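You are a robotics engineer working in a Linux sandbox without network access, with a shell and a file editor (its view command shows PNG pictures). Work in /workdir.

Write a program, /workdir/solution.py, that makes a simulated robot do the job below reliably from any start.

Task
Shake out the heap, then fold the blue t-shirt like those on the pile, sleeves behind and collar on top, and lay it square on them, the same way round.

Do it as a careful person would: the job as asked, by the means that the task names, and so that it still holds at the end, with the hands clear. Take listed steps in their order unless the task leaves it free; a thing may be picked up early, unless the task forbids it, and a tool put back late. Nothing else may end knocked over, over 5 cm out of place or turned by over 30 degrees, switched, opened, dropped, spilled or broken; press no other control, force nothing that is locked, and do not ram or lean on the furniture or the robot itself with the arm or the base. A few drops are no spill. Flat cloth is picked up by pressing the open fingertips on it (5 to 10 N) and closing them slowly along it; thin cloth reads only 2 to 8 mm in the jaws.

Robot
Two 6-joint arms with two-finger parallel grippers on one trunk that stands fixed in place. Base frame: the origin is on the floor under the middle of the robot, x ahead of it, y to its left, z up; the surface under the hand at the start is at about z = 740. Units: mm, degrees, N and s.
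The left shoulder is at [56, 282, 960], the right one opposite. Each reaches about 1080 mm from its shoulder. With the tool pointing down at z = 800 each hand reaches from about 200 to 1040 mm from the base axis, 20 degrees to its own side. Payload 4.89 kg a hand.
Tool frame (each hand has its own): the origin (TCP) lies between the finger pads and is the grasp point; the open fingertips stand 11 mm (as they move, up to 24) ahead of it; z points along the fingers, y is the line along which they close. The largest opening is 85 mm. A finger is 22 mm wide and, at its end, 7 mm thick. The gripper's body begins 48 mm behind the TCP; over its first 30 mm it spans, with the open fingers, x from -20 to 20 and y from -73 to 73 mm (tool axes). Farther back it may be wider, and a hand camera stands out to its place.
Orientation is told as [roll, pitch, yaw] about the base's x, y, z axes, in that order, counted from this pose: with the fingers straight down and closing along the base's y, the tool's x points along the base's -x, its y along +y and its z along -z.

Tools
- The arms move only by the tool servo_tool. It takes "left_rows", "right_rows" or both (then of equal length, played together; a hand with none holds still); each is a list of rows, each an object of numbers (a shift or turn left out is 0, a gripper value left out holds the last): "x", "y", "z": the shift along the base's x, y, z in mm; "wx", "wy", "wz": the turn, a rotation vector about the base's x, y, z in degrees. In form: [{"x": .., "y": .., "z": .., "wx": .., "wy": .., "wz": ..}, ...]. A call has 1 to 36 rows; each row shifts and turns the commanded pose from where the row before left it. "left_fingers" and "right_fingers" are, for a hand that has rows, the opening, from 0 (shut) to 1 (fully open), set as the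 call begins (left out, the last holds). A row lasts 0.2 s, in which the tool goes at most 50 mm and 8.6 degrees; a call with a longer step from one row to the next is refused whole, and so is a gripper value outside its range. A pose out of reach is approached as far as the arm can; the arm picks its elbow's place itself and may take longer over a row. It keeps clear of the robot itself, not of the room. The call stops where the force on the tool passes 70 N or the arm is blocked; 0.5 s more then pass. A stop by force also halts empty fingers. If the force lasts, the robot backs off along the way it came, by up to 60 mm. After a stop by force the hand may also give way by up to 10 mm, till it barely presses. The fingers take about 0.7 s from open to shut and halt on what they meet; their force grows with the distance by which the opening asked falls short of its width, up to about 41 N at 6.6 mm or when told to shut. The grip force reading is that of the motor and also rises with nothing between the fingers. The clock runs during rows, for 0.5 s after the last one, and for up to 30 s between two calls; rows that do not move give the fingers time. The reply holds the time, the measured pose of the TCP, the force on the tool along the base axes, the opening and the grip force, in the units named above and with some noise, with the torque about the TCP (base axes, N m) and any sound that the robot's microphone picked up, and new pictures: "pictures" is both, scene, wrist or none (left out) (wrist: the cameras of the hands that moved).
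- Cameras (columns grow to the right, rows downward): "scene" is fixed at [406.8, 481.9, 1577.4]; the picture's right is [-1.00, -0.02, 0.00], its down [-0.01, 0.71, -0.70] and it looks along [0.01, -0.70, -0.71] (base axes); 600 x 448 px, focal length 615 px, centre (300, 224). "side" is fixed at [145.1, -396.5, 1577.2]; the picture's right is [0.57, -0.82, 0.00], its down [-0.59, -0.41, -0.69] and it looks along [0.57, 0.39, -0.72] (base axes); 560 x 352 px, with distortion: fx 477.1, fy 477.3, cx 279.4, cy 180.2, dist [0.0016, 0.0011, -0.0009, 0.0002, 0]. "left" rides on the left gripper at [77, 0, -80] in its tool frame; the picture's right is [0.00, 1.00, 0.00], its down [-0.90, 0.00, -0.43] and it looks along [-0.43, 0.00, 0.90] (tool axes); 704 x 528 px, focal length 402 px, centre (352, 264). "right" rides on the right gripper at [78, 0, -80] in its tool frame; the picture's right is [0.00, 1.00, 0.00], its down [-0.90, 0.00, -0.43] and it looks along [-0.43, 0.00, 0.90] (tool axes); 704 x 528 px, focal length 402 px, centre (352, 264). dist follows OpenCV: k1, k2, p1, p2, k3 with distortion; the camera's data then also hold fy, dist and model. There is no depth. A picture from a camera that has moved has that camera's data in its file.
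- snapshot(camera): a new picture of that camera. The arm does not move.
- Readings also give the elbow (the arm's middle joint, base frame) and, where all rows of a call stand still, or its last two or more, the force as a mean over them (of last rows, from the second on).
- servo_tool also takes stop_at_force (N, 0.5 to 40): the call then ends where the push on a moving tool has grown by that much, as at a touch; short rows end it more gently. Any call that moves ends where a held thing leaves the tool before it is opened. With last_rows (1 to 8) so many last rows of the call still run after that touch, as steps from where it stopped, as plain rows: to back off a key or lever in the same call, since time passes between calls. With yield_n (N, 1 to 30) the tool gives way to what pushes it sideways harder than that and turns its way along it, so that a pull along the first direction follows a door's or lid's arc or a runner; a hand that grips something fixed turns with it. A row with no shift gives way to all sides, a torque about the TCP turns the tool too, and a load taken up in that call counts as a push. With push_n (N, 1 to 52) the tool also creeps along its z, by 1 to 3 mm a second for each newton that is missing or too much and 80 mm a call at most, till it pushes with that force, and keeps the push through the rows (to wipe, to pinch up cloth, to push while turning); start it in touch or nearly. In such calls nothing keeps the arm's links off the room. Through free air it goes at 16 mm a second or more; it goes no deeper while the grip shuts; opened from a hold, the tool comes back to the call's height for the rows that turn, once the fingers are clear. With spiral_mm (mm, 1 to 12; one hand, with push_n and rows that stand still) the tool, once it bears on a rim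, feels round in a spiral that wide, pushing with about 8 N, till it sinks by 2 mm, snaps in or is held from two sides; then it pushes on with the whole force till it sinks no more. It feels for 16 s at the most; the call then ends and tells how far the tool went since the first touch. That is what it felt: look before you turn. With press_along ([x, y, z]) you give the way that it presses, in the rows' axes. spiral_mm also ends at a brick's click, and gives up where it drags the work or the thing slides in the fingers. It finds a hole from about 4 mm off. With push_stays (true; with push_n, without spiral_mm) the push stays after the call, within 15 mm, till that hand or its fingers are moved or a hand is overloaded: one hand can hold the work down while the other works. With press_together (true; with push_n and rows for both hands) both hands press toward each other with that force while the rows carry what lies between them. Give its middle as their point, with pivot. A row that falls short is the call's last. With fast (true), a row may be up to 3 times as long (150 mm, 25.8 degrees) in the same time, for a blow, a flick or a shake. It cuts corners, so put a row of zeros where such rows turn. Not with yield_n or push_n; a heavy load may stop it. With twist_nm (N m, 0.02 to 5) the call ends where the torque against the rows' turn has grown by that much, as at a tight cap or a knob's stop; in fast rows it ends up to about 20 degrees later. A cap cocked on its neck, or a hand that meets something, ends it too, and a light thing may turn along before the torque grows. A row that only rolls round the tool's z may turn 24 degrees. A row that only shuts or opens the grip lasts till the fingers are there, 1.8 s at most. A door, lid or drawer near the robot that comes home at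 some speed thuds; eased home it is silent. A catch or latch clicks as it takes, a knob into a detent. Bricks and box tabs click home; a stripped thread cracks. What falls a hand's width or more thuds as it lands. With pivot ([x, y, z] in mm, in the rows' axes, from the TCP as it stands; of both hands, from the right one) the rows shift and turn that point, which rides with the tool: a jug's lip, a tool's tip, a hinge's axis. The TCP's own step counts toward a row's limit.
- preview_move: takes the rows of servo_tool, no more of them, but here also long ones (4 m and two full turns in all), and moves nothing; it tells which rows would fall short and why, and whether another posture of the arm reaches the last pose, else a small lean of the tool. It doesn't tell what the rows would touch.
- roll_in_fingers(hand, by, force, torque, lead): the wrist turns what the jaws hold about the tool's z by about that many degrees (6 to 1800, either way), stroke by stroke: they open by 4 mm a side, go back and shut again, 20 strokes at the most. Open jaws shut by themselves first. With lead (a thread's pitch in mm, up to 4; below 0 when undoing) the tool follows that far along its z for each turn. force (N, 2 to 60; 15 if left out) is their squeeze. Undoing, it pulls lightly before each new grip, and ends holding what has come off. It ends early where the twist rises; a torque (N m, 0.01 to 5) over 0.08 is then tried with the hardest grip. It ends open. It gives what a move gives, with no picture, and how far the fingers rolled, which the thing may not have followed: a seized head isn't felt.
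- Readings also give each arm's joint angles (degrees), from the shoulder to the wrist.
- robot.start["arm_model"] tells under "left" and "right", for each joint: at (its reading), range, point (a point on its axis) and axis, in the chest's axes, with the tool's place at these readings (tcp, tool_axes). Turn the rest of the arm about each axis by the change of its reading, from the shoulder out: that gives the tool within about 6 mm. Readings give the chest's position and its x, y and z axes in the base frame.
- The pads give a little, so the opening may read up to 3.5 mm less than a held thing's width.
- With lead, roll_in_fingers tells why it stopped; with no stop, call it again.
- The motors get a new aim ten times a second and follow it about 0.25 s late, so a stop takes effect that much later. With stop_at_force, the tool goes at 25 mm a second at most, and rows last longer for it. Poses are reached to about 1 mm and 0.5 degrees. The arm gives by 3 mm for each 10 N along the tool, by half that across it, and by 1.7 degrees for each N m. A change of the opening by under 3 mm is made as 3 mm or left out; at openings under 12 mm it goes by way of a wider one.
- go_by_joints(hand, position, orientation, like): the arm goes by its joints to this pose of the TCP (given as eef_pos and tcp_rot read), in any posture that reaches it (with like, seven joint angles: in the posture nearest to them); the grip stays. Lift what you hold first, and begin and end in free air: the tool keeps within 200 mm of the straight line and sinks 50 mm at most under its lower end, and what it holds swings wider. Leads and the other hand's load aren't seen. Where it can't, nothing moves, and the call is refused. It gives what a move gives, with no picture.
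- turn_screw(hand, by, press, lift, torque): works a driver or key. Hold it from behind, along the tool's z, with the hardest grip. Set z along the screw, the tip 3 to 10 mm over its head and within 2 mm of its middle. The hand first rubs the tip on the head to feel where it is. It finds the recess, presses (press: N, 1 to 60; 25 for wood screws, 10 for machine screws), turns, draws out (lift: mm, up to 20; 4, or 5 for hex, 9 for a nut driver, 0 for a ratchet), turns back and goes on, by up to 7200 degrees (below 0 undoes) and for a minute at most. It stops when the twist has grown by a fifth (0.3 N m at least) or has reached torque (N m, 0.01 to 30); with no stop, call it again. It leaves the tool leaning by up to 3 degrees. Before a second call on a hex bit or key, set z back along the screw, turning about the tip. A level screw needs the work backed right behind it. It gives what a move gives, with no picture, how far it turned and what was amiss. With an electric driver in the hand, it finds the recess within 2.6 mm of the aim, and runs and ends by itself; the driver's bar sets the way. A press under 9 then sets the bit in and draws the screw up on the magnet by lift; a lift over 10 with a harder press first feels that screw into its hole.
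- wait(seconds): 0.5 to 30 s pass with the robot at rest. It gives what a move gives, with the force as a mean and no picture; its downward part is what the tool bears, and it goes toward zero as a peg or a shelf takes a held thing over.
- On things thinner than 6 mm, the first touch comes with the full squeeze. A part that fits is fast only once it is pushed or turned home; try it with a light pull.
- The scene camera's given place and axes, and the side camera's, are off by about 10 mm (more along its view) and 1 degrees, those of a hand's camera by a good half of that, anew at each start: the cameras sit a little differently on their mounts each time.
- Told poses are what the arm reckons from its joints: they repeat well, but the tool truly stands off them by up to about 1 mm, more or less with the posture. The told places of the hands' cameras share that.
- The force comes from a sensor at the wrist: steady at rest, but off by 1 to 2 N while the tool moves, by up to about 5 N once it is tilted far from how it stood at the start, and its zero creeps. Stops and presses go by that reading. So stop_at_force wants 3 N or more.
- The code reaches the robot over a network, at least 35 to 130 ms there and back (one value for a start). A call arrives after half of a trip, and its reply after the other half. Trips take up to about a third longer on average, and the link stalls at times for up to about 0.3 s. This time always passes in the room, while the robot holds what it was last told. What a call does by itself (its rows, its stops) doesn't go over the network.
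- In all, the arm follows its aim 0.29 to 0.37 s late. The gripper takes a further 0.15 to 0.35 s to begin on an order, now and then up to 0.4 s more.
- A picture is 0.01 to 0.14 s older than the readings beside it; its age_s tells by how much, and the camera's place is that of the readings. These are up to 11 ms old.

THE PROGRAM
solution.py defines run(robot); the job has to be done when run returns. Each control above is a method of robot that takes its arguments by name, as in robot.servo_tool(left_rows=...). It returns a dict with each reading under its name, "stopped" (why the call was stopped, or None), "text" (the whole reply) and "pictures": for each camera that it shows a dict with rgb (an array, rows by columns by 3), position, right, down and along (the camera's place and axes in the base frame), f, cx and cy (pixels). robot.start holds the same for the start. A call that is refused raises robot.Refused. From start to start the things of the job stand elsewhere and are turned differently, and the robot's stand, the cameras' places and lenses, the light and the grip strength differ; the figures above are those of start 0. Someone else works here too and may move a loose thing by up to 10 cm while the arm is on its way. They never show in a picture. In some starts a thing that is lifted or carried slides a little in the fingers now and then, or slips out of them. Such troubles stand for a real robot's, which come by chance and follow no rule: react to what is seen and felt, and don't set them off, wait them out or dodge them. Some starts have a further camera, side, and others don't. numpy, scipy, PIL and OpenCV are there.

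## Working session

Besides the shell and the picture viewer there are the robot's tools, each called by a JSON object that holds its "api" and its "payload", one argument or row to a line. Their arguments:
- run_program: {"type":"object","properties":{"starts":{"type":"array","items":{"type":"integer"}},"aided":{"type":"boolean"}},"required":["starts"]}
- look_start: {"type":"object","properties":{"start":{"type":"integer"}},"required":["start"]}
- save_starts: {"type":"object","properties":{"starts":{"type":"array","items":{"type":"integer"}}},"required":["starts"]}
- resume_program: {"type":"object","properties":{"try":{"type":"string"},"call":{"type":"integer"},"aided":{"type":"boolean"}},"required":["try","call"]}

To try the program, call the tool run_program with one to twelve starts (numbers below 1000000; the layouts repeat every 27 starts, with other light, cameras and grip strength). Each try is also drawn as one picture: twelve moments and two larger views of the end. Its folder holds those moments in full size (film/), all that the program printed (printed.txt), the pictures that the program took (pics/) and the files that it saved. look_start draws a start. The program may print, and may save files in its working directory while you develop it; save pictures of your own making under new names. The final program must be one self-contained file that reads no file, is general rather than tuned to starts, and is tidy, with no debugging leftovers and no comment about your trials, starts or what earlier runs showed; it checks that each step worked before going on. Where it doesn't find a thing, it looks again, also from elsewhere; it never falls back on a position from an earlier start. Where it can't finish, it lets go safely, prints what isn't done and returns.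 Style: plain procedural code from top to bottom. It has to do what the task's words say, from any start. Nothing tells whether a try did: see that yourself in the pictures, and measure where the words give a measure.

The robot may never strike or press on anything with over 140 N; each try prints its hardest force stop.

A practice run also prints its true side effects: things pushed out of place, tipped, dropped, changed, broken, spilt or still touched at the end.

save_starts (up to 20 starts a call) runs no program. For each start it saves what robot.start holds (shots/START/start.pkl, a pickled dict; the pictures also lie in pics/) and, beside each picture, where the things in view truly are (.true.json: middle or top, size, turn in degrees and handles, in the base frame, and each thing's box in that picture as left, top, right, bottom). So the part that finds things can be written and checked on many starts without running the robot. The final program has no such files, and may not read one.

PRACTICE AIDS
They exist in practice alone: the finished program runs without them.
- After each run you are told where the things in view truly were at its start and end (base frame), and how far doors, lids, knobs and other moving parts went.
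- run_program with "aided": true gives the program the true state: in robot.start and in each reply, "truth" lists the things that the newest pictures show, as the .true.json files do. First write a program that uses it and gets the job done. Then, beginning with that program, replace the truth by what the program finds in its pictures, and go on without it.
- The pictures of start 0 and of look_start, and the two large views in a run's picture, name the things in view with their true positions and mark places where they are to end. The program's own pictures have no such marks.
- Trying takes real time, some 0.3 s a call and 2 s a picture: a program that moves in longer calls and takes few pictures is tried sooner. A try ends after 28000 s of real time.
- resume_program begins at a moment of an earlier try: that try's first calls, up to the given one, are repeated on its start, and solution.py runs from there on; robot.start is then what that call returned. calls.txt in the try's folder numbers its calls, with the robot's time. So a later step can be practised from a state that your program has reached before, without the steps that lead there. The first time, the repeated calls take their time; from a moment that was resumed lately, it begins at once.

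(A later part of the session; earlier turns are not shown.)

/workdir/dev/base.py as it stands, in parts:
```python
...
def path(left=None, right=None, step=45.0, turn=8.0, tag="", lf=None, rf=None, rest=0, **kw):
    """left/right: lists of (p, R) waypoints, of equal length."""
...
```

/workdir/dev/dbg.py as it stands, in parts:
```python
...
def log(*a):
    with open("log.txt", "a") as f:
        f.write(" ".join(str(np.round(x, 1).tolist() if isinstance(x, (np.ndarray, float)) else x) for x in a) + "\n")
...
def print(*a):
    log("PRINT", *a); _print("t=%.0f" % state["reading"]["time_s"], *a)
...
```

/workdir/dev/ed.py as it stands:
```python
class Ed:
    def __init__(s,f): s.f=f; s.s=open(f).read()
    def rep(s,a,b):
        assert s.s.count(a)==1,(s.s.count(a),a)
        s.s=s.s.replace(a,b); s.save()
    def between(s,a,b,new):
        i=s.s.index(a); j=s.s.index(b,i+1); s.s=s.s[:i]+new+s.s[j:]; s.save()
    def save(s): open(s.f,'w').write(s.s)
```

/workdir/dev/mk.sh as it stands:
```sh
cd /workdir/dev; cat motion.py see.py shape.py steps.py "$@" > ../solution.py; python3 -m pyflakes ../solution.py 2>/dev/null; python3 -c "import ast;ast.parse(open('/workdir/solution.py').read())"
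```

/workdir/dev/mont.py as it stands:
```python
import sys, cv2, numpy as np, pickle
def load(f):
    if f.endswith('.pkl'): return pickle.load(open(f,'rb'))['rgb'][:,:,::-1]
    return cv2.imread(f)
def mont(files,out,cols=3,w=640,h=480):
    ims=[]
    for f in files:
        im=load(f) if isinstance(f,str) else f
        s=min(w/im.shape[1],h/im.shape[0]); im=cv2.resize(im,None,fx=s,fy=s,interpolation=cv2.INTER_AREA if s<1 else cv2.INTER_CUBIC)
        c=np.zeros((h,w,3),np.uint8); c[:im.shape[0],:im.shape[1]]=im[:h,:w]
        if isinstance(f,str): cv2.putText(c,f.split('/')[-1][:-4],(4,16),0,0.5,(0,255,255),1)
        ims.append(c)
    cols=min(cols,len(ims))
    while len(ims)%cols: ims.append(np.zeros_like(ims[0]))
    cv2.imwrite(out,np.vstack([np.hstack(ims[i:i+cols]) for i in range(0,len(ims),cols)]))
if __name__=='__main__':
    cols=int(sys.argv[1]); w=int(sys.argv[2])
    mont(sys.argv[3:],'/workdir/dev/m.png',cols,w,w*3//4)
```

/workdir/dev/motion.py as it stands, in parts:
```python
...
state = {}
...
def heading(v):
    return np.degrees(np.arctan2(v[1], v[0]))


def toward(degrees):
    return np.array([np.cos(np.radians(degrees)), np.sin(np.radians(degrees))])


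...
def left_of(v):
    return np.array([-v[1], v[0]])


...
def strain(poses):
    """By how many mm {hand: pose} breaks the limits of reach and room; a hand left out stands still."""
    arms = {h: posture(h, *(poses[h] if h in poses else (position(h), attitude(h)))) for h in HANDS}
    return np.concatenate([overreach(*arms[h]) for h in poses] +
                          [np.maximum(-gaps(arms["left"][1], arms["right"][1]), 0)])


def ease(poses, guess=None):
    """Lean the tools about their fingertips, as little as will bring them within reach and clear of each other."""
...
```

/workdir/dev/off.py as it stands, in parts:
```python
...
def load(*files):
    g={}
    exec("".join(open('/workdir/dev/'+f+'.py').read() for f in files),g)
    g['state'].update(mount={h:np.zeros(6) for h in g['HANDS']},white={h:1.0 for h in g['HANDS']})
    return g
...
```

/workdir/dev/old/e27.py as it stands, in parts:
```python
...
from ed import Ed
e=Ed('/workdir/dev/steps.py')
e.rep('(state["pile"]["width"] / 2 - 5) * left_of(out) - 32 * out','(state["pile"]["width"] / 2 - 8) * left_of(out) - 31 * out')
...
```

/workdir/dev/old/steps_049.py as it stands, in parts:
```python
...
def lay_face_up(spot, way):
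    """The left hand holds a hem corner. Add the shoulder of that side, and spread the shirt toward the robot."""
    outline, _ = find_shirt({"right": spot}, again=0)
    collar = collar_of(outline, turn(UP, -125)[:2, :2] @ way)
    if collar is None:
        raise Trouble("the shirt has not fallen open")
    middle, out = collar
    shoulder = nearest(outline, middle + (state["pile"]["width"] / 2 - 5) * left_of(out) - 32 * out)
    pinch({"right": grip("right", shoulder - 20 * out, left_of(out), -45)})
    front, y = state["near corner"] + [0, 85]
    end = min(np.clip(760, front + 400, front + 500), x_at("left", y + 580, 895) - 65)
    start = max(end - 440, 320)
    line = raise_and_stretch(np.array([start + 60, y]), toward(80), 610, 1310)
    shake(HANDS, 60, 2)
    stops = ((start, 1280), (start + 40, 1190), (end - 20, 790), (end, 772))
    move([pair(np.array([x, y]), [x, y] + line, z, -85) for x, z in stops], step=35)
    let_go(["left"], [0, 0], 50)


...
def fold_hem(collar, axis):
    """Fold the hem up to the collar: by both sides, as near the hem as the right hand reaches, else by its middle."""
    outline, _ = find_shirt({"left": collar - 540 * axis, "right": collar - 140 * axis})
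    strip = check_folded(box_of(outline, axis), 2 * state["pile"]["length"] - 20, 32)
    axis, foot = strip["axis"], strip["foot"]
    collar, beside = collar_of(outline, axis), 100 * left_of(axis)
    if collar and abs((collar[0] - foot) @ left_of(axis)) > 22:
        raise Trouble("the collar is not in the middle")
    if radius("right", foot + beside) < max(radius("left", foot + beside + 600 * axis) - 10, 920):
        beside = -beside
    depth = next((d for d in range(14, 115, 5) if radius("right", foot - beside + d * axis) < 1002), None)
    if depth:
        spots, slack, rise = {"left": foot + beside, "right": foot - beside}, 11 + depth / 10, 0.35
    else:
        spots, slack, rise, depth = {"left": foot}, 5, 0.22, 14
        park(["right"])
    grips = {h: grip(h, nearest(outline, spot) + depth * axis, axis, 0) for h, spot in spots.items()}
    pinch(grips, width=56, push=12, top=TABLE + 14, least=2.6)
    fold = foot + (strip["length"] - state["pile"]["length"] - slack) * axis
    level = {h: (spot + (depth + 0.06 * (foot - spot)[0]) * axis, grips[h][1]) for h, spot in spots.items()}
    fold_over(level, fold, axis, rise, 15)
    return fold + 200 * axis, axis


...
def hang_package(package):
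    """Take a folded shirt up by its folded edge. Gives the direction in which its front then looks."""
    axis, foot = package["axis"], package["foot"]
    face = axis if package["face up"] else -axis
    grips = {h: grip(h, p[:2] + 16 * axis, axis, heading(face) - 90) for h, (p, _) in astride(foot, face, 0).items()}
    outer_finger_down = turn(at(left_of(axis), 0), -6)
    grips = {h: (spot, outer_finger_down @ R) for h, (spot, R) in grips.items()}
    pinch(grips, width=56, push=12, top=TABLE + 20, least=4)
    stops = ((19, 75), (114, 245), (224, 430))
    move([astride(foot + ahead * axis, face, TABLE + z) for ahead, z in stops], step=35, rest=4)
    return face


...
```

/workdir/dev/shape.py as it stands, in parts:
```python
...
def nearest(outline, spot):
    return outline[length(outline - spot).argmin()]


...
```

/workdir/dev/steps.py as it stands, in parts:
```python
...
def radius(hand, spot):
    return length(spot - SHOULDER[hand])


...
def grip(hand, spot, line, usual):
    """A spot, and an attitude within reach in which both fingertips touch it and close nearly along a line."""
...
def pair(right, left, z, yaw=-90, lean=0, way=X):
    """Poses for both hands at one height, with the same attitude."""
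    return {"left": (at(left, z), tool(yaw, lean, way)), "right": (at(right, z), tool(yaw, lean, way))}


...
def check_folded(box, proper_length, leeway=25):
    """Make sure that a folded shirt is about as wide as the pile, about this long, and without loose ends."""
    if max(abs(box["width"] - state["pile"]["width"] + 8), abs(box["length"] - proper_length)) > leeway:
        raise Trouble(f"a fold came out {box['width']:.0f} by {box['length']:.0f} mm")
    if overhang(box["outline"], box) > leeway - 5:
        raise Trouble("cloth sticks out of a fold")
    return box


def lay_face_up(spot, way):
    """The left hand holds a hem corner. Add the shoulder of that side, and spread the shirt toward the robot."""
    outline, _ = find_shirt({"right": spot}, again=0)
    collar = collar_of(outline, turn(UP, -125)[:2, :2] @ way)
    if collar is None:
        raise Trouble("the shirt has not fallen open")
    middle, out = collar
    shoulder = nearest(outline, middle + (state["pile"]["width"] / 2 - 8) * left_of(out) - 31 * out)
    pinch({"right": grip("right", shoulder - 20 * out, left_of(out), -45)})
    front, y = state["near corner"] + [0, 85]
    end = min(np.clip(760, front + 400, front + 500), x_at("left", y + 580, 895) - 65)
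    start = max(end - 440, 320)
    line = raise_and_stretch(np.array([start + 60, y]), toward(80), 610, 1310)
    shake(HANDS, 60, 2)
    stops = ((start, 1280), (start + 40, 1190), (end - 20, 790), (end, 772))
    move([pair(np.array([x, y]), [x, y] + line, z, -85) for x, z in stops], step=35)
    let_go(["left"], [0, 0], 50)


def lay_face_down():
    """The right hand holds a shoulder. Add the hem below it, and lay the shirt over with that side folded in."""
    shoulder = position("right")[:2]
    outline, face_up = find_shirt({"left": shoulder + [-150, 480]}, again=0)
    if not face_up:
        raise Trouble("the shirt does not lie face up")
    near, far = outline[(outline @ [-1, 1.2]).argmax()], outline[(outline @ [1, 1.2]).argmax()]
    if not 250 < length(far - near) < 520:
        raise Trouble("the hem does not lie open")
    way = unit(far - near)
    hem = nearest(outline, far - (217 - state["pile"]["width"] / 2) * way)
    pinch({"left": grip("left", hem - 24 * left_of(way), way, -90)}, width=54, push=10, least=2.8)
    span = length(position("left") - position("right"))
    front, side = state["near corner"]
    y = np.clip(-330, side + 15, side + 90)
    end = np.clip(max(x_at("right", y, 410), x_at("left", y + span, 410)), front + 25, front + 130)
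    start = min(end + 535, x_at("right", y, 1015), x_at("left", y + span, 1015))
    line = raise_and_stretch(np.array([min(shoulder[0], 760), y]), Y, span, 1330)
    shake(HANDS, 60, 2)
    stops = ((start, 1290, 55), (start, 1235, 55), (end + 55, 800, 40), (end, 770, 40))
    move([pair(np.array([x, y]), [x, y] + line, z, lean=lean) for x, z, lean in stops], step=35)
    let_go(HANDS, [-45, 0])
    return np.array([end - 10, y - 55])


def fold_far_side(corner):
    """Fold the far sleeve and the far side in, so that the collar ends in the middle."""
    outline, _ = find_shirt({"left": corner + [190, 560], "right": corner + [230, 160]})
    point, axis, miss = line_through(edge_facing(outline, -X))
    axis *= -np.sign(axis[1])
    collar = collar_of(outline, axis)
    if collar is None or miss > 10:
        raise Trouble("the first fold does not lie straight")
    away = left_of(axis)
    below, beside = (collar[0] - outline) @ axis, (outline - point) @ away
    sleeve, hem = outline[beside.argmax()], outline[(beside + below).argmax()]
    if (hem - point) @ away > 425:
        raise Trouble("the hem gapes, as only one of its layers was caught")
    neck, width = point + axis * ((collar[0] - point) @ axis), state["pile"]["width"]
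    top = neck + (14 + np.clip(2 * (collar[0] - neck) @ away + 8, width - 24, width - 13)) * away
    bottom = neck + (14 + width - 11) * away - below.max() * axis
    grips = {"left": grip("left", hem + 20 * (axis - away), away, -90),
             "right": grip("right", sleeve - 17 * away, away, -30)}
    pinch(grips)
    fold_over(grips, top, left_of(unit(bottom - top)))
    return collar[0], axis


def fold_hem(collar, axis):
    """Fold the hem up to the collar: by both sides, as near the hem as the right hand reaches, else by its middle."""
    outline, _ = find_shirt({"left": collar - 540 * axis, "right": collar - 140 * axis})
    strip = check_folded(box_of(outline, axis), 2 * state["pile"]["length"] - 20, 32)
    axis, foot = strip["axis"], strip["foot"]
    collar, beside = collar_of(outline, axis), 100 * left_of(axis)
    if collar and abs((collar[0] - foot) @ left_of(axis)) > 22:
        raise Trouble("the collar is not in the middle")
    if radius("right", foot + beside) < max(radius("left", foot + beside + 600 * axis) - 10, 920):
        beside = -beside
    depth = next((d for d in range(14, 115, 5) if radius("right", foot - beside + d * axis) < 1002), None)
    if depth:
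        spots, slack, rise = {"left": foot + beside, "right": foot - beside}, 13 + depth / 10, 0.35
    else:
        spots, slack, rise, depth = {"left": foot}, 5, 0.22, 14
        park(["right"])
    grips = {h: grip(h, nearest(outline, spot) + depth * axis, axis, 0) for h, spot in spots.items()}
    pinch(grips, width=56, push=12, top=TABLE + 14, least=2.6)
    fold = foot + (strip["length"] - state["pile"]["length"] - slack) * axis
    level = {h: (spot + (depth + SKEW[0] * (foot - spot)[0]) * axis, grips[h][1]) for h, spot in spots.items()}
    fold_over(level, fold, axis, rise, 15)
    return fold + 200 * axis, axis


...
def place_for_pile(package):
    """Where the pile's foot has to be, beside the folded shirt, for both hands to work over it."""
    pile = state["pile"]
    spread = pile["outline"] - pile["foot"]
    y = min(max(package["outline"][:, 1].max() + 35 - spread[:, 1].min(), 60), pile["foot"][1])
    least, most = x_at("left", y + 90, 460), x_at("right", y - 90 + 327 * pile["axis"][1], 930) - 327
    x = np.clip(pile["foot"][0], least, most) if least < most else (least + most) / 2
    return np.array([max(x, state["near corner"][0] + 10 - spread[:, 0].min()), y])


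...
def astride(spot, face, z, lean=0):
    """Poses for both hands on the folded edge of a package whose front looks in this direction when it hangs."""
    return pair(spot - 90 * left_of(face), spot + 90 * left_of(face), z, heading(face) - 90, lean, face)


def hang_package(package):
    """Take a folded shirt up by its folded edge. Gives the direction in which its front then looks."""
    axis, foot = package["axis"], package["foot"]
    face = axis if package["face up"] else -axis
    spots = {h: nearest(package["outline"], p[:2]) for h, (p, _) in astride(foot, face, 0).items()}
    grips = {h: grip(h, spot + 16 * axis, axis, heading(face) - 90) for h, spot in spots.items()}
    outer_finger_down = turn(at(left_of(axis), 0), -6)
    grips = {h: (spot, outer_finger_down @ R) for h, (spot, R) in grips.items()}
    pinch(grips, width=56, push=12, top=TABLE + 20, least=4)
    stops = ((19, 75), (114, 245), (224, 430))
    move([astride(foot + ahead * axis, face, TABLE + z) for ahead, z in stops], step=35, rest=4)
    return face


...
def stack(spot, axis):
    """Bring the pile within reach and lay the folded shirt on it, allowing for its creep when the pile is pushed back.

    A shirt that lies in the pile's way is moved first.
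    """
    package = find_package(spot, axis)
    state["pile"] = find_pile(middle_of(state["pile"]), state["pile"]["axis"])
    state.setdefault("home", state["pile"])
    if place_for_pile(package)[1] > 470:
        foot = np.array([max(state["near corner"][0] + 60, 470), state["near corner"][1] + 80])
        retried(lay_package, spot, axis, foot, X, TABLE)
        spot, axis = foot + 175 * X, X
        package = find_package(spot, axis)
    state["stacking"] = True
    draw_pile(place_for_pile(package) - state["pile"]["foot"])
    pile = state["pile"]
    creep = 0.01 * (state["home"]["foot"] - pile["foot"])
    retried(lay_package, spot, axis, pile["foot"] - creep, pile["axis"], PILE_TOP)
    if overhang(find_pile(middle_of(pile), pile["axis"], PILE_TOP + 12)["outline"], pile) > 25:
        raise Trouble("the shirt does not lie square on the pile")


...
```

View /workdir/dev/m3.png

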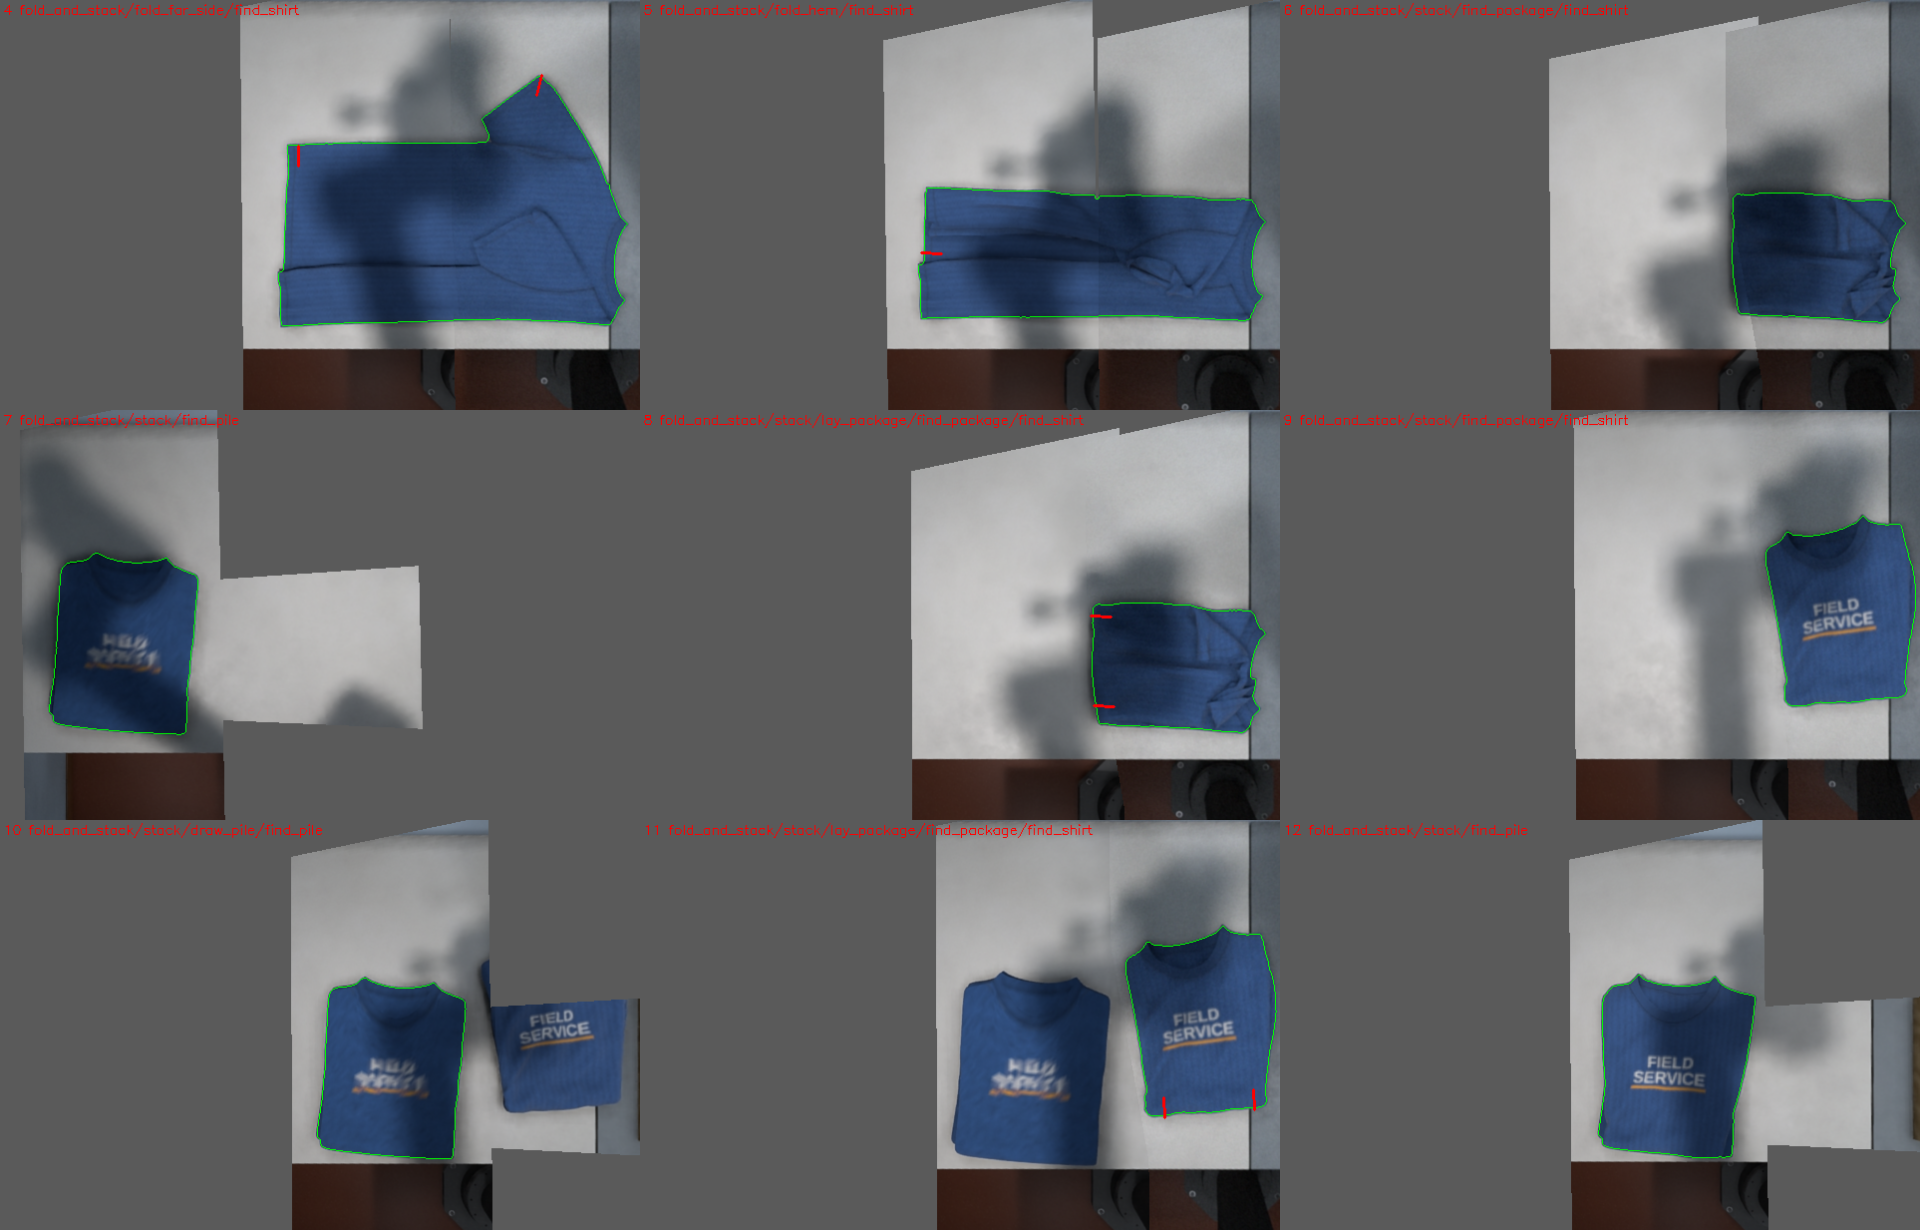

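```bash
cd /workdir/dev; cat > old/e28.py <<'EOF'
import sys; sys.path.insert(0,'/workdir/dev')
from ed import Ed
e=Ed('/workdir/dev/steps.py')
e.rep('(state["pile"]["width"] / 2 - 8) * left_of(out) - 31 * out','(state["pile"]["width"] / 2 - 5) * left_of(out) - 32 * out')
e.rep('(217 - state["pile"]["width"] / 2)','(215 - state["pile"]["width"] / 2)')
e.rep('@ away + 8, width - 24, width - 13)','@ away + 6, width - 20, width - 10)')
e.rep('SKEW[0] * (foot - spot)[0]','0.06 * (foot - spot)[0]')
e.rep('''    spots = {h: nearest(package["outline"], p[:2]) for h, (p, _) in astride(foot, face, 0).items()}
    grips = {h: grip(h, spot + 16 * axis, axis, heading(face) - 90) for h, spot in spots.items()}
''','''    grips = {h: grip(h, p[:2] + 16 * axis, axis, heading(face) - 90) for h, (p, _) in astride(foot, face, 0).items()}
''')
e.rep('state["pile"]["width"] + 8), abs','state["pile"]["width"] + 7), abs')
EOF
python3 old/e28.py; diff old/steps_049.py steps.py; cat > x2.py <<'EOF'
from off import *
g=load('motion','see','shape','steps'); st=g['state']; st['far corner']=np.array([1050.,1248]); heading=g['heading']
for d in range(110,175,10):
    for x in (442,457):
        spot=np.array([x,679.-d])
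        try:
            s,R=g['grip']('right',spot,np.array([0,-1.]),0)
            print(d,x,round(g['radius']('right',spot)),'yaw',round(heading(R[:,1])-90),'lean',round(np.degrees(np.arccos(min(1,-R[2,2])))))
        except Exception as e: print(d,x,round(g['radius']('right',spot)),e)
EOF
python3 x2.py; grep "PINCH fold_and_stack/fold_hem" ../runs/04[78]_*/log.txt ../runs/052_*/log.txt | grep -v "0, 0)}" | cut -c1-170
```

```text
217c217
<     if max(abs(box["width"] - state["pile"]["width"] + 5), abs(box["length"] - proper_length)) > leeway:
---
>     if max(abs(box["width"] - state["pile"]["width"] + 7), abs(box["length"] - proper_length)) > leeway:
253c253
<     hem = nearest(outline, far - (208 - state["pile"]["width"] / 2) * way)
---
>     hem = nearest(outline, far - (215 - state["pile"]["width"] / 2) * way)
282,283c282,283
<     top = neck + (14 + np.clip(2 * (collar[0] - neck) @ away + 8, width - 17, width - 6)) * away
<     bottom = neck + (14 + width - 4) * away - below.max() * axis
---
>     top = neck + (14 + np.clip(2 * (collar[0] - neck) @ away + 6, width - 20, width - 10)) * away
>     bottom = neck + (14 + width - 11) * away - below.max() * axis
303c303
<         spots, slack, rise = {"left": foot + beside, "right": foot - beside}, 11 + depth / 10, 0.35
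---
>         spots, slack, rise = {"left": foot + beside, "right": foot - beside}, 13 + depth / 10, 0.35
110 442 1060 the cloth lies out of reach
110 457 1066 the cloth lies out of reach
120 442 1051 yaw -90 lean 46
120 457 1056 the cloth lies out of reach
130 442 1042 yaw -85 lean 44
130 457 1047 yaw -90 lean 44
140 442 1032 yaw 60 lean 34
140 457 1038 yaw -80 lean 46
150 442 1023 yaw 45 lean 34
150 457 1029 yaw 55 lean 34
160 442 1014 yaw 40 lean 32
160 457 1019 yaw 45 lean 32
170 442 1004 yaw 30 lean 34
170 457 1010 yaw 35 lean 34
../runs/047_start107/log.txt:PINCH fold_and_stack/fold_hem {'left': ([686.0, 481.0], -1, 0), 'right': ([489.0, 492.0], 39, 34)}
../runs/047_start50/log.txt:PINCH fold_and_stack/fold_hem {'left': ([681.0, 479.0], -2, 0), 'right': ([481.0, 501.0], 43, 34)}
../runs/047_start69/log.txt:PINCH fold_and_stack/fold_hem {'left': ([575.0, 242.0], -2, 0), 'right': ([775.0, 234.0], 8, 20)}
../runs/047_start72/log.txt:PINCH fold_and_stack/fold_hem {'left': ([618.0, 246.0], -3, 0), 'right': ([816.0, 236.0], 12, 32)}
../runs/047_start88/log.txt:PINCH fold_and_stack/fold_hem {'left': ([552.0, 650.0], -1, 0)}
../runs/047_start89/log.txt:PINCH fold_and_stack/fold_hem {'left': ([712.0, 466.0], 0, 0), 'right': ([513.0, 472.0], 30, 34)}
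../runs/047_start98/log.txt:PINCH fold_and_stack/fold_hem {'left': ([671.0, 478.0], -1, 0), 'right': ([475.0, 503.0], 44, 34)}
../runs/048_start111/log.txt:PINCH fold_and_stack/fold_hem {'left': ([703.0, 281.0], -1, 0), 'right': ([503.0, 294.0], -1, 0)}
../runs/048_start118/log.txt:PINCH fold_and_stack/fold_hem {'left': ([487.0, 284.0], 1, 0), 'right': ([687.0, 282.0], 1, 12)}
../runs/048_start119/log.txt:PINCH fold_and_stack/fold_hem {'left': ([517.0, 204.0], -1, 0), 'right': ([716.0, 188.0], -1, 0)}
../runs/048_start121/log.txt:PINCH fold_and_stack/fold_hem {'left': ([688.0, 310.0], 1, 0), 'right': ([488.0, 320.0], 1, 0)}
../runs/048_start122/log.txt:PINCH fold_and_stack/fold_hem {'left': ([422.0, 295.0], -1, 0), 'right': ([622.0, 288.0], -1, 0)}
../runs/048_start125/log.txt:PINCH fold_and_stack/fold_hem {'left': ([669.0, 487.0], -1, 0), 'right': ([469.0, 501.0], 34, 32)}
../runs/048_start128/log.txt:PINCH fold_and_stack/fold_hem {'left': ([520.0, 192.0], -1, 0), 'right': ([719.0, 182.0], -1, 0)}
../runs/048_start132/log.txt:PINCH fold_and_stack/fold_hem {'left': ([670.0, 278.0], -1, 0), 'right': ([471.0, 294.0], -1, 0)}
../runs/048_start134/log.txt:PINCH fold_and_stack/fold_hem {'left': ([691.0, 476.0], -1, 0), 'right': ([488.0, 489.0], 29, 32)}
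../runs/052_start135/log.txt:PINCH fold_and_stack/fold_hem {'left': ([415.0, 250.0], -1, 0), 'right': ([613.0, 240.0], -1, 0)}
../runs/052_start139/log.txt:PINCH fold_and_stack/fold_hem {'left': ([759.0, 314.0], -1, 0), 'right': ([559.0, 318.0], -1, 0)}
../runs/052_start142/log.txt:PINCH fold_and_stack/fold_hem {'left': ([541.0, 664.0], -1, 0)}
../runs/052_start143/log.txt:PINCH fold_and_stack/fold_hem {'left': ([711.0, 460.0], 0, 0), 'right': ([512.0, 468.0], 25, 30)}
../runs/052_start144/log.txt:PINCH fold_and_stack/fold_hem {'left': ([463.0, 198.0], -1, 0), 'right': ([662.0, 198.0], -1, 0)}
../runs/052_start147/log.txt:PINCH fold_and_stack/fold_hem {'left': ([718.0, 312.0], -1, 0), 'right': ([516.0, 316.0], -1, 0)}
../runs/052_start149/log.txt:PINCH fold_and_stack/fold_hem {'left': ([426.0, 297.0], -2, 0), 'right': ([626.0, 288.0], -2, 0)}
../runs/052_start152/log.txt:PINCH fold_and_stack/fold_hem {'left': ([658.0, 496.0], -1, 0), 'right': ([454.0, 509.0], 34, 34)}
../runs/052_start158/log.txt:PINCH fold_and_stack/fold_hem {'left': ([666.0, 487.0], -1, 0), 'right': ([465.0, 505.0], 34, 34)}
../runs/052_start159/log.txt:PINCH fold_and_stack/fold_hem {'left': ([670.0, 290.0], -1, 0), 'right': ([470.0, 292.0], -1, 0)}
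```

```bash
cd /workdir/runs; for r in 03[4-9]_* 04[0-8]_*; do [ -f $r/log.txt ] || continue; one=$(grep "PINCH.*fold_hem" $r/log.txt | tail -1 | grep -vc right); n=$(grep -c "PINCH.*hang_package" $r/log.txt); [ "$one" = 1 -o "$n" -gt 1 ] && echo $r lay $(( ${r##*start} % 27 )) onehand $one hangs $n; done
```

```text
042_start31 lay 4 onehand 0 hangs 2
042_start71 lay 17 onehand 1 hangs 1
043_start61 lay 7 onehand 1 hangs 2
043_start71 lay 17 onehand 1 hangs 1
043_start80 lay 26 onehand 1 hangs 1
047_start88 lay 7 onehand 1 hangs 2
```

```bash
cd /workdir/dev; python3 fin2.py '042_start31' '042_start71' '043_start61' '043_start71' '043_start80' '047_start88' 2>&1 | tail -3
```

```text
(no output)
```

View /workdir/dev/m.png

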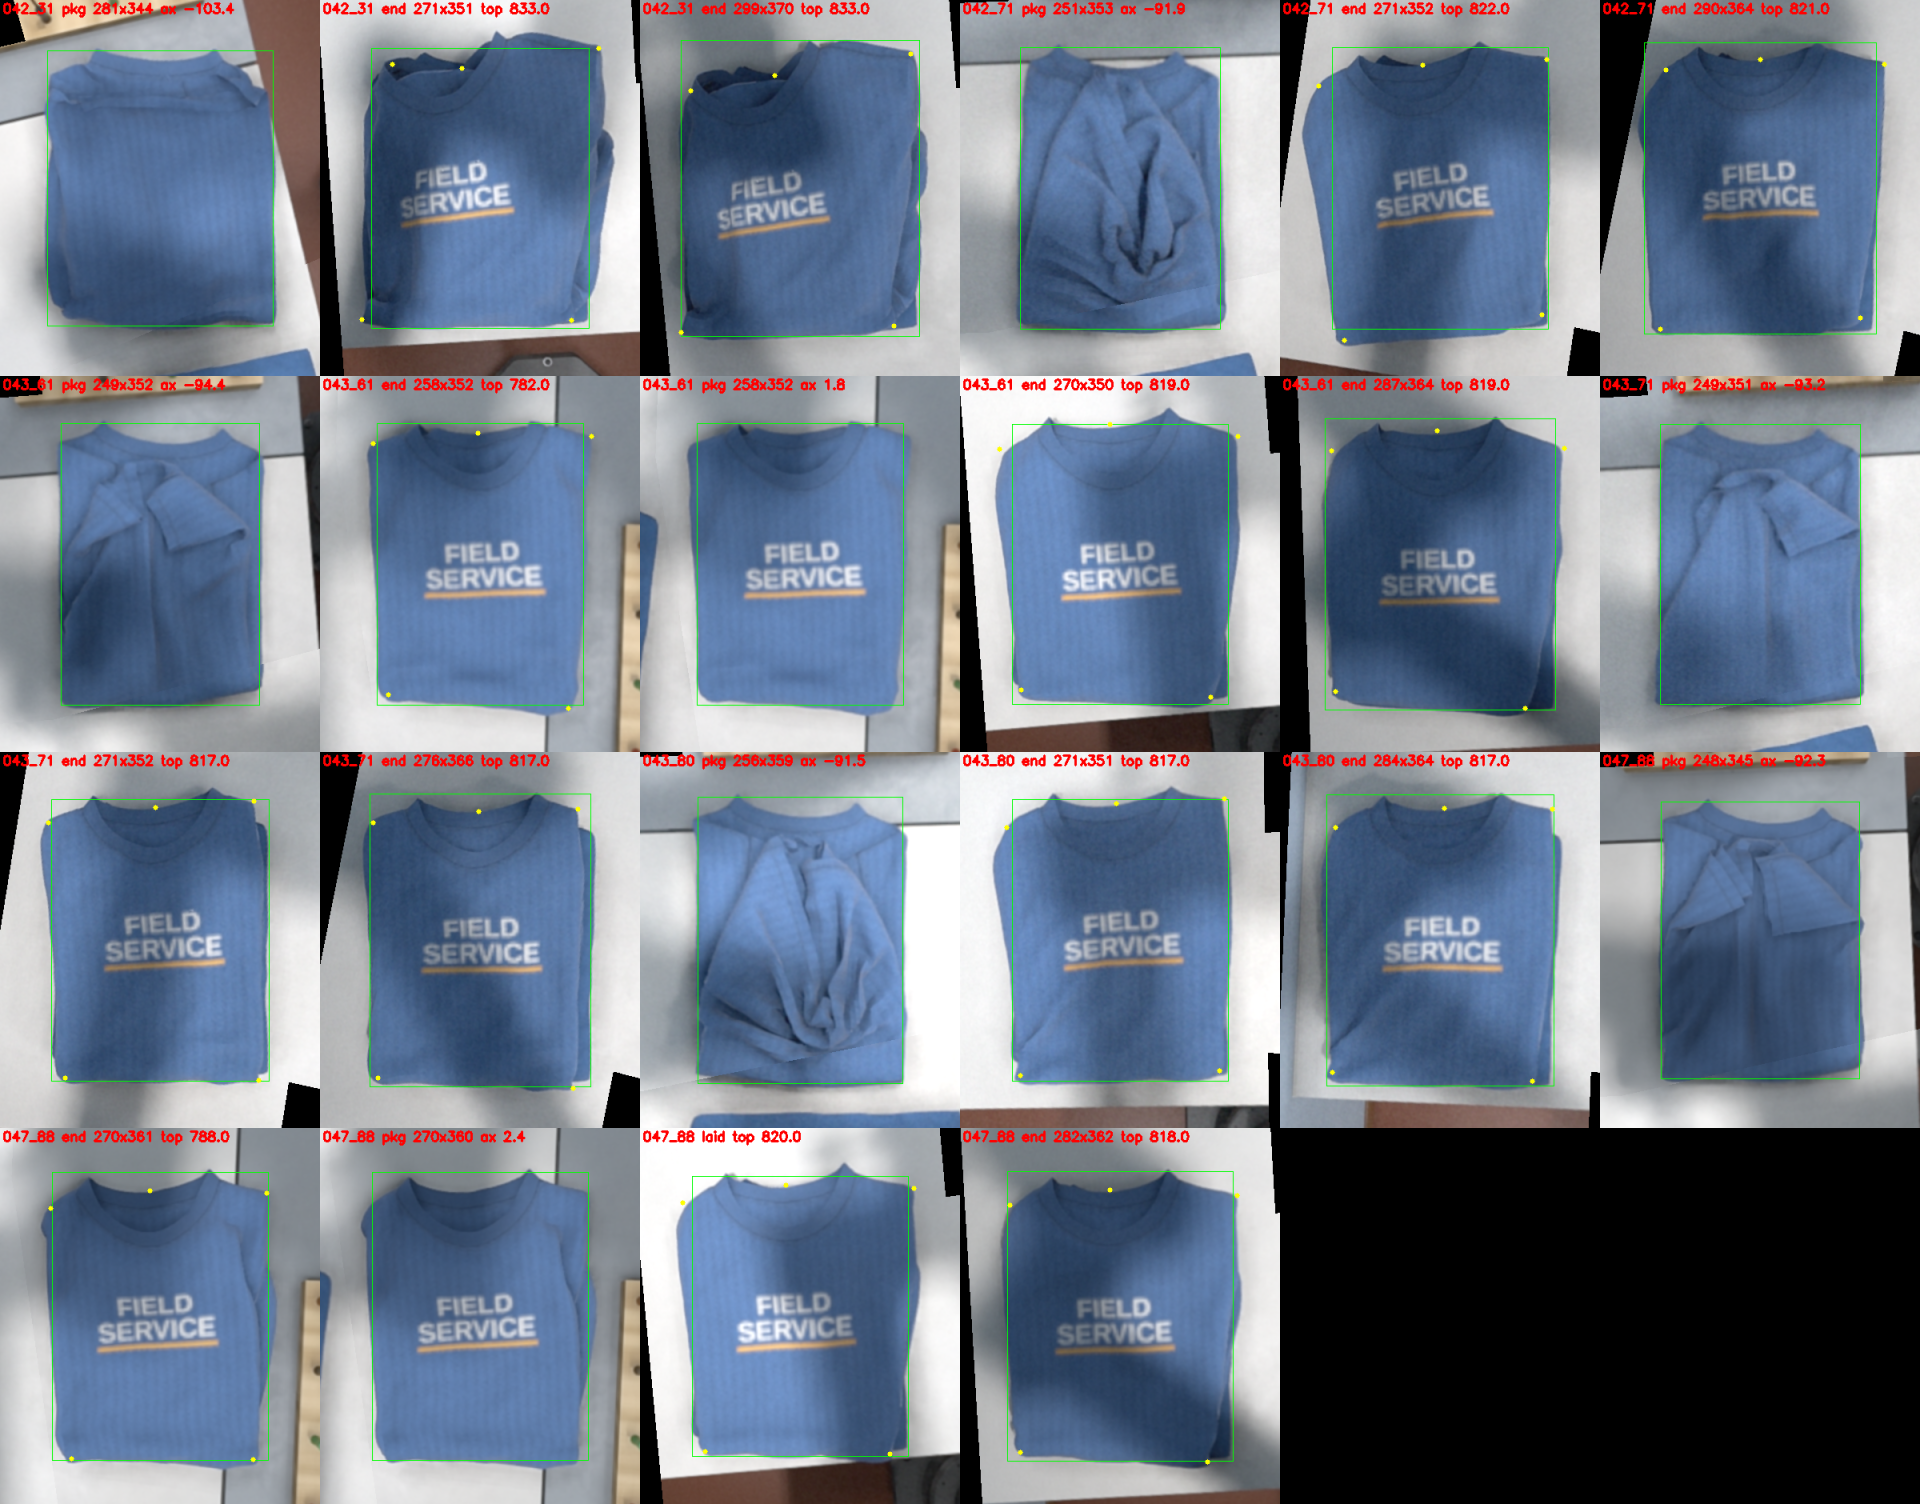

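```bash
cd /workdir/dev; cat > x2.py <<'EOF'
from off import *
g=load('motion','see','shape','steps'); st=g['state']; st['far corner']=np.array([1050.,1248]); globals().update({k:v for k,v in g.items() if callable(v)})
axis=toward(-5)
for y in (441,478,510,530,545,560):
    foot=np.array([377.,y]); print('y',y); leans=None
    for ahead,z,lean in ((250,400,30),(327,390,45),(329,338,45),(265,273,44),(200,208,42),(74,78,40),(14,36,40)):
        P=astride(foot+ahead*axis,axis,779+z,lean); Q,leans=ease(P,leans)
        print('   ',ahead,z,'radius',round(radius('right',P['right'][0][:2])),'leans',leans.round(),'strain',round(strain(Q).max(),1),'dir',Q['right'][1][:,2].round(2),'close',Q['right'][1][:,1].round(2))
EOF
python3 x2.py; grep -A2 "stack/lay_package t=" ../runs/052_start142/log.txt | cut -c1-170; grep -n "draw_pile/find_pile foot\|^BOX" ../runs/052_start142/log.txt | tail -6
```

```text
y 441
    250 400 radius 935 leans [  0.   0.  13. -10.] strain 0.3 dir [ 0.64  0.14 -0.75] close [ 0.76 -0.2   0.61]
    327 390 radius 977 leans [  0.   0.  16. -11.] strain 0.5 dir [ 0.82  0.12 -0.55] close [ 0.56 -0.28  0.78]
    329 338 radius 978 leans [ 0.  0. 11. -8.] strain 0.3 dir [ 0.8   0.07 -0.6 ] close [ 0.6  -0.21  0.77]
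    265 273 radius 943 leans [-4.  0.  4. -0.] strain 0.2 dir [ 0.69 -0.01 -0.72] close [ 0.72 -0.11  0.69]
    200 208 radius 909 leans [-4.  0.  4. -0.] strain 0.2 dir [ 0.67 -0.   -0.74] close [ 0.74 -0.11  0.66]
    74 78 radius 855 leans [-4. 15.  5.  9.] strain 0.2 dir [ 0.51  0.01 -0.86] close [ 0.85 -0.11  0.51]
    14 36 radius 835 leans [-10.  27.  11.  22.] strain 0.4 dir [ 0.31  0.1  -0.94] close [ 0.94 -0.15  0.3 ]
y 478
    250 400 radius 964 leans [  0.   0.  21. -13.] strain 0.4 dir [ 0.68  0.24 -0.69] close [ 0.73 -0.28  0.62]
    327 390 radius 1006 leans [  0.   0.  31. -11.] strain 1.0 dir [ 0.83  0.27 -0.49] close [ 0.56 -0.45  0.7 ]
    329 338 radius 1007 leans [  0.   0.  24. -10.] strain 0.8 dir [ 0.81  0.21 -0.54] close [ 0.58 -0.37  0.73]
    265 273 radius 972 leans [ 0.  0.  8. -5.] strain 0.2 dir [ 0.75  0.04 -0.66] close [ 0.65 -0.16  0.74]
    200 208 radius 940 leans [-4.  0.  4. -0.] strain 0.2 dir [ 0.67 -0.   -0.74] close [ 0.74 -0.11  0.66]
    74 78 radius 889 leans [-4. 12.  6. 14.] strain 0.3 dir [ 0.44  0.04 -0.9 ] close [ 0.9  -0.13  0.43]
    14 36 radius 869 leans [-13.  21.  12.  26.] strain 0.4 dir [ 0.25  0.13 -0.96] close [ 0.96 -0.16  0.22]
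y 510
    250 400 radius 991 leans [  0.   0.  29. -15.] strain 0.7 dir [ 0.7   0.34 -0.63] close [ 0.72 -0.36  0.6 ]
    327 390 radius 1031 leans [ 0.  0. 46. -8.] strain 1.7 dir [ 0.79  0.42 -0.44] close [ 0.61 -0.58  0.53]
    329 338 radius 1032 leans [ 0.  0. 39. -8.] strain 1.4 dir [ 0.79  0.36 -0.5 ] close [ 0.61 -0.52  0.6 ]
    265 273 radius 998 leans [ 0.  0. 19. -7.] strain 0.5 dir [ 0.77  0.16 -0.61] close [ 0.63 -0.29  0.72]
    200 208 radius 967 leans [-1.  0.  7. -3.] strain 0.1 dir [ 0.7   0.03 -0.71] close [ 0.71 -0.14  0.69]
    74 78 radius 918 leans [-4.  8.  7. 17.] strain 0.3 dir [ 0.38  0.05 -0.92] close [ 0.92 -0.13  0.37]
    14 36 radius 899 leans [-14.  14.  13.  28.] strain 0.5 dir [ 0.2   0.15 -0.97] close [ 0.97 -0.16  0.18]
y 530
    250 400 radius 1007 leans [  0.   0.  35. -15.] strain 0.9 dir [ 0.7   0.41 -0.58] close [ 0.72 -0.41  0.56]
    327 390 radius 1046 leans [ 0.  0. 56. -4.] strain 2.5 dir [ 0.75  0.53 -0.4 ] close [ 0.66 -0.64  0.38]
    329 338 radius 1048 leans [ 0.  0. 48. -5.] strain 2.0 dir [ 0.76  0.46 -0.46] close [ 0.65 -0.59  0.47]
    265 273 radius 1015 leans [ 0.  0. 27. -6.] strain 0.8 dir [ 0.77  0.25 -0.59] close [ 0.64 -0.38  0.66]
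    200 208 radius 984 leans [ 0.  0. 13. -5.] strain 0.3 dir [ 0.73  0.1  -0.68] close [ 0.68 -0.21  0.7 ]
    74 78 radius 936 leans [-5.  4. 11. 18.] strain 0.1 dir [ 0.36  0.1  -0.93] close [ 0.92 -0.16  0.35]
    14 36 radius 918 leans [-11.  13.  14.  30.] strain 0.5 dir [ 0.17  0.17 -0.97] close [ 0.98 -0.17  0.14]
y 545
    250 400 radius 1020 leans [  0.   0.  40. -15.] strain 1.1 dir [ 0.69  0.47 -0.55] close [ 0.72 -0.45  0.52]
    327 390 radius 1058 leans [ 0.  0. 62. -5.] strain 7.6 dir [ 0.75  0.57 -0.34] close [ 0.66 -0.68  0.32]
    329 338 radius 1059 leans [ 0.  0. 57. -2.] strain 2.8 dir [ 0.72  0.55 -0.42] close [ 0.69 -0.63  0.35]
    265 273 radius 1027 leans [ 0.  0. 33. -6.] strain 1.0 dir [ 0.76  0.32 -0.57] close [ 0.65 -0.45  0.61]
    200 208 radius 997 leans [ 0.  0. 18. -5.] strain 0.4 dir [ 0.73  0.16 -0.67] close [ 0.68 -0.28  0.68]
    74 78 radius 950 leans [-2.  3. 10. 20.] strain 0.4 dir [ 0.34  0.09 -0.94] close [ 0.93 -0.15  0.32]
    14 36 radius 932 leans [-7. 13. 15. 32.] strain 0.4 dir [ 0.15  0.18 -0.97] close [ 0.98 -0.17  0.12]
y 560
    250 400 radius 1032 leans [  0.   0.  46. -14.] strain 1.4 dir [ 0.68  0.54 -0.5 ] close [ 0.74 -0.49  0.47]
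    327 390 radius 1070 leans [ 0.  0. 65. -3.] strain 16.3 dir [ 0.74  0.6  -0.32] close [ 0.67 -0.69  0.27]
    329 338 radius 1072 leans [ 0.  0. 62. -2.] strain 9.9 dir [ 0.73  0.58 -0.37] close [ 0.68 -0.66  0.3 ]
    265 273 radius 1040 leans [ 0.  0. 40. -3.] strain 1.3 dir [ 0.73  0.4  -0.55] close [ 0.68 -0.51  0.53]
    200 208 radius 1010 leans [ 0.  0. 23. -5.] strain 0.6 dir [ 0.72  0.23 -0.65] close [ 0.69 -0.34  0.65]
    74 78 radius 963 leans [ 1.  2. 16. 19.] strain 0.1 dir [ 0.35  0.18 -0.92] close [ 0.93 -0.2   0.31]
    14 36 radius 946 leans [-2. 14. 16. 33.] strain 0.6 dir [ 0.13  0.19 -0.97] close [ 0.98 -0.17  0.09]
#126 fold_and_stack/stack/lay_package t=254.2 real=3195 
     left [796.8, 198.7, 1130.8] [44.9, -3.6, -89.9] F [-0.1, 0.8, -0.6] w 7.6 33.1 [7.6, 20.3, 0.0, 88.7, 153.8, 92.9, -82.0]
     right [797.2, 14.7, 1129.6] [44.6, 4.4, -90.0] F [-1.7, 1.8, -1.4] w 6.9 20.9 [25.7, 33.8, 0.0, 67.9, 144.5, 104.8, 111.7]
#127 fold_and_stack/stack/lay_package t=259.0 real=3319 
     left [483.8, 197.5, 776.4] [40.5, -3.5, -90.0] F [0.3, 1.6, 0.6] w 7.6 34.0 [15.2, 39.9, 0.0, 145.4, 225.4, 97.3, -76.1]
     right [484.0, 15.9, 777.2] [40.0, 3.8, -90.1] F [-0.3, 1.0, 0.5] w 6.9 21.0 [42.2, 41.2, 0.0, 120.9, 195.9, 113.2, 126.5]
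--
#155 fold_and_stack/stack/lay_package t=320.6 real=3891 
     left [710.2, 533.2, 1169.4] [44.8, 0.1, -95.2] F [-1.3, 0.5, -0.2] w 7.3 30.8 [-30.6, 3.2, 0.0, 102.5, 144.5, 65.7, -117.2]
     right [691.6, 345.6, 1163.6] [55.6, 28.5, -92.1] F [-0.5, 1.5, -1.5] w 6.9 26.1 [49.4, 60.4, 0.0, 25.0, 141.0, 118.5, 141.5]
#156 fold_and_stack/stack/lay_package t=325.2 real=3955 
     left [407.5, 565.1, 819.1] [19.6, -14.1, -92.7] F [0.4, 1.1, 1.2] w 7.3 30.2 [-60.6, 1.7, 0.0, 148.0, 146.3, 66.3, -151.6]
     right [392.4, 377.5, 821.6] [14.0, 9.3, -97.5] F [2.4, 0.7, 2.7] w 6.9 25.5 [61.2, 55.8, 0.0, 59.7, 129.3, 99.7, 158.7]
300:BOX fold_and_stack/stack/lay_package/find_package foot [545.1, 341.6] mid [534.5, 171.0] axis -93.6 w 245 l 342
350:BOX fold_and_stack/stack/find_package foot [464.6, 107.0] mid [648.8, 115.2] axis 2.5 w 272 l 369
375:BOX fold_and_stack/stack/draw_pile/find_pile foot [377.2, 477.9] mid [552.4, 462.2] axis -5.1 w 271 l 352
382:BOX fold_and_stack/stack/lay_package/find_package foot [464.7, 106.6] mid [648.8, 114.9] axis 2.6 w 272 l 369
431:BOX fold_and_stack/stack/find_pile foot [379.7, 476.7] mid [559.5, 458.2] axis -5.9 w 276 l 362
471:BOX tidy_up/push_pile_home/find_pile foot [411.3, 1014.8] mid [589.8, 1004.3] axis -3.4 w 277 l 358
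```

```bash
cd /workdir/dev; cp steps.py old/steps_053base.py; cat > old/e29.py <<'EOF'
import sys; sys.path.insert(0,'/workdir/dev')
from ed import Ed
e=Ed('/workdir/dev/steps.py')
e.rep('package["outline"][:, 1].max() + 35 -','package["outline"][:, 1].max() + 26 -')
e.rep('place_for_pile(package)[1] > 470','place_for_pile(package)[1] > 550')
EOF
python3 old/e29.py; cat > skw.py <<'EOF'
HALF = [90]
def astride(spot, face, z, lean=0):
    return pair(spot - HALF[0] * left_of(face), spot + HALF[0] * left_of(face), z, heading(face) - 90, lean, face)
_run2 = run
def run(robot):
    HALF[0] = (90, 100)[int(robot.start["left_eef_pos"][0] * 10) % 2]
    log("HALF", HALF[0])
    _run2(robot)
ATTEMPTS = 1
EOF
python3 dry.py 7 26 2>&1 | tail -30; sh mk.sh dbg.py skw.py
```

```text
layout 7 [350.  28.] (584, 997, -94)
  grip turned -20 lean 28 right [813. 195.] ['lay_face_up', 'retried']
  grip turned -15 lean 34 right [887. 152.] ['fold_far_side', 'retried']
  draw [ -40. -486.] foot [369. 523.]
  grip turned 0 lean 12 right [630. 324.] ['hang_package', 'lay_package']
  push [ 42. 486.]
  sim 237 s, cpu 3
layout 26 [350. -72.] (563, 943, -90)
  grip turned -15 lean 14 right [791. 150.] ['lay_face_up', 'retried']
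  grip turned -15 lean 30 right [929.  52.] ['fold_far_side', 'retried']
  grip turned 25 lean 32 right [481. 484.] ['fold_hem', 'retried']
  draw [  23. -542.] foot [411. 401.]
  push [-27. 542.]
  sim 238 s, cpu 3
```

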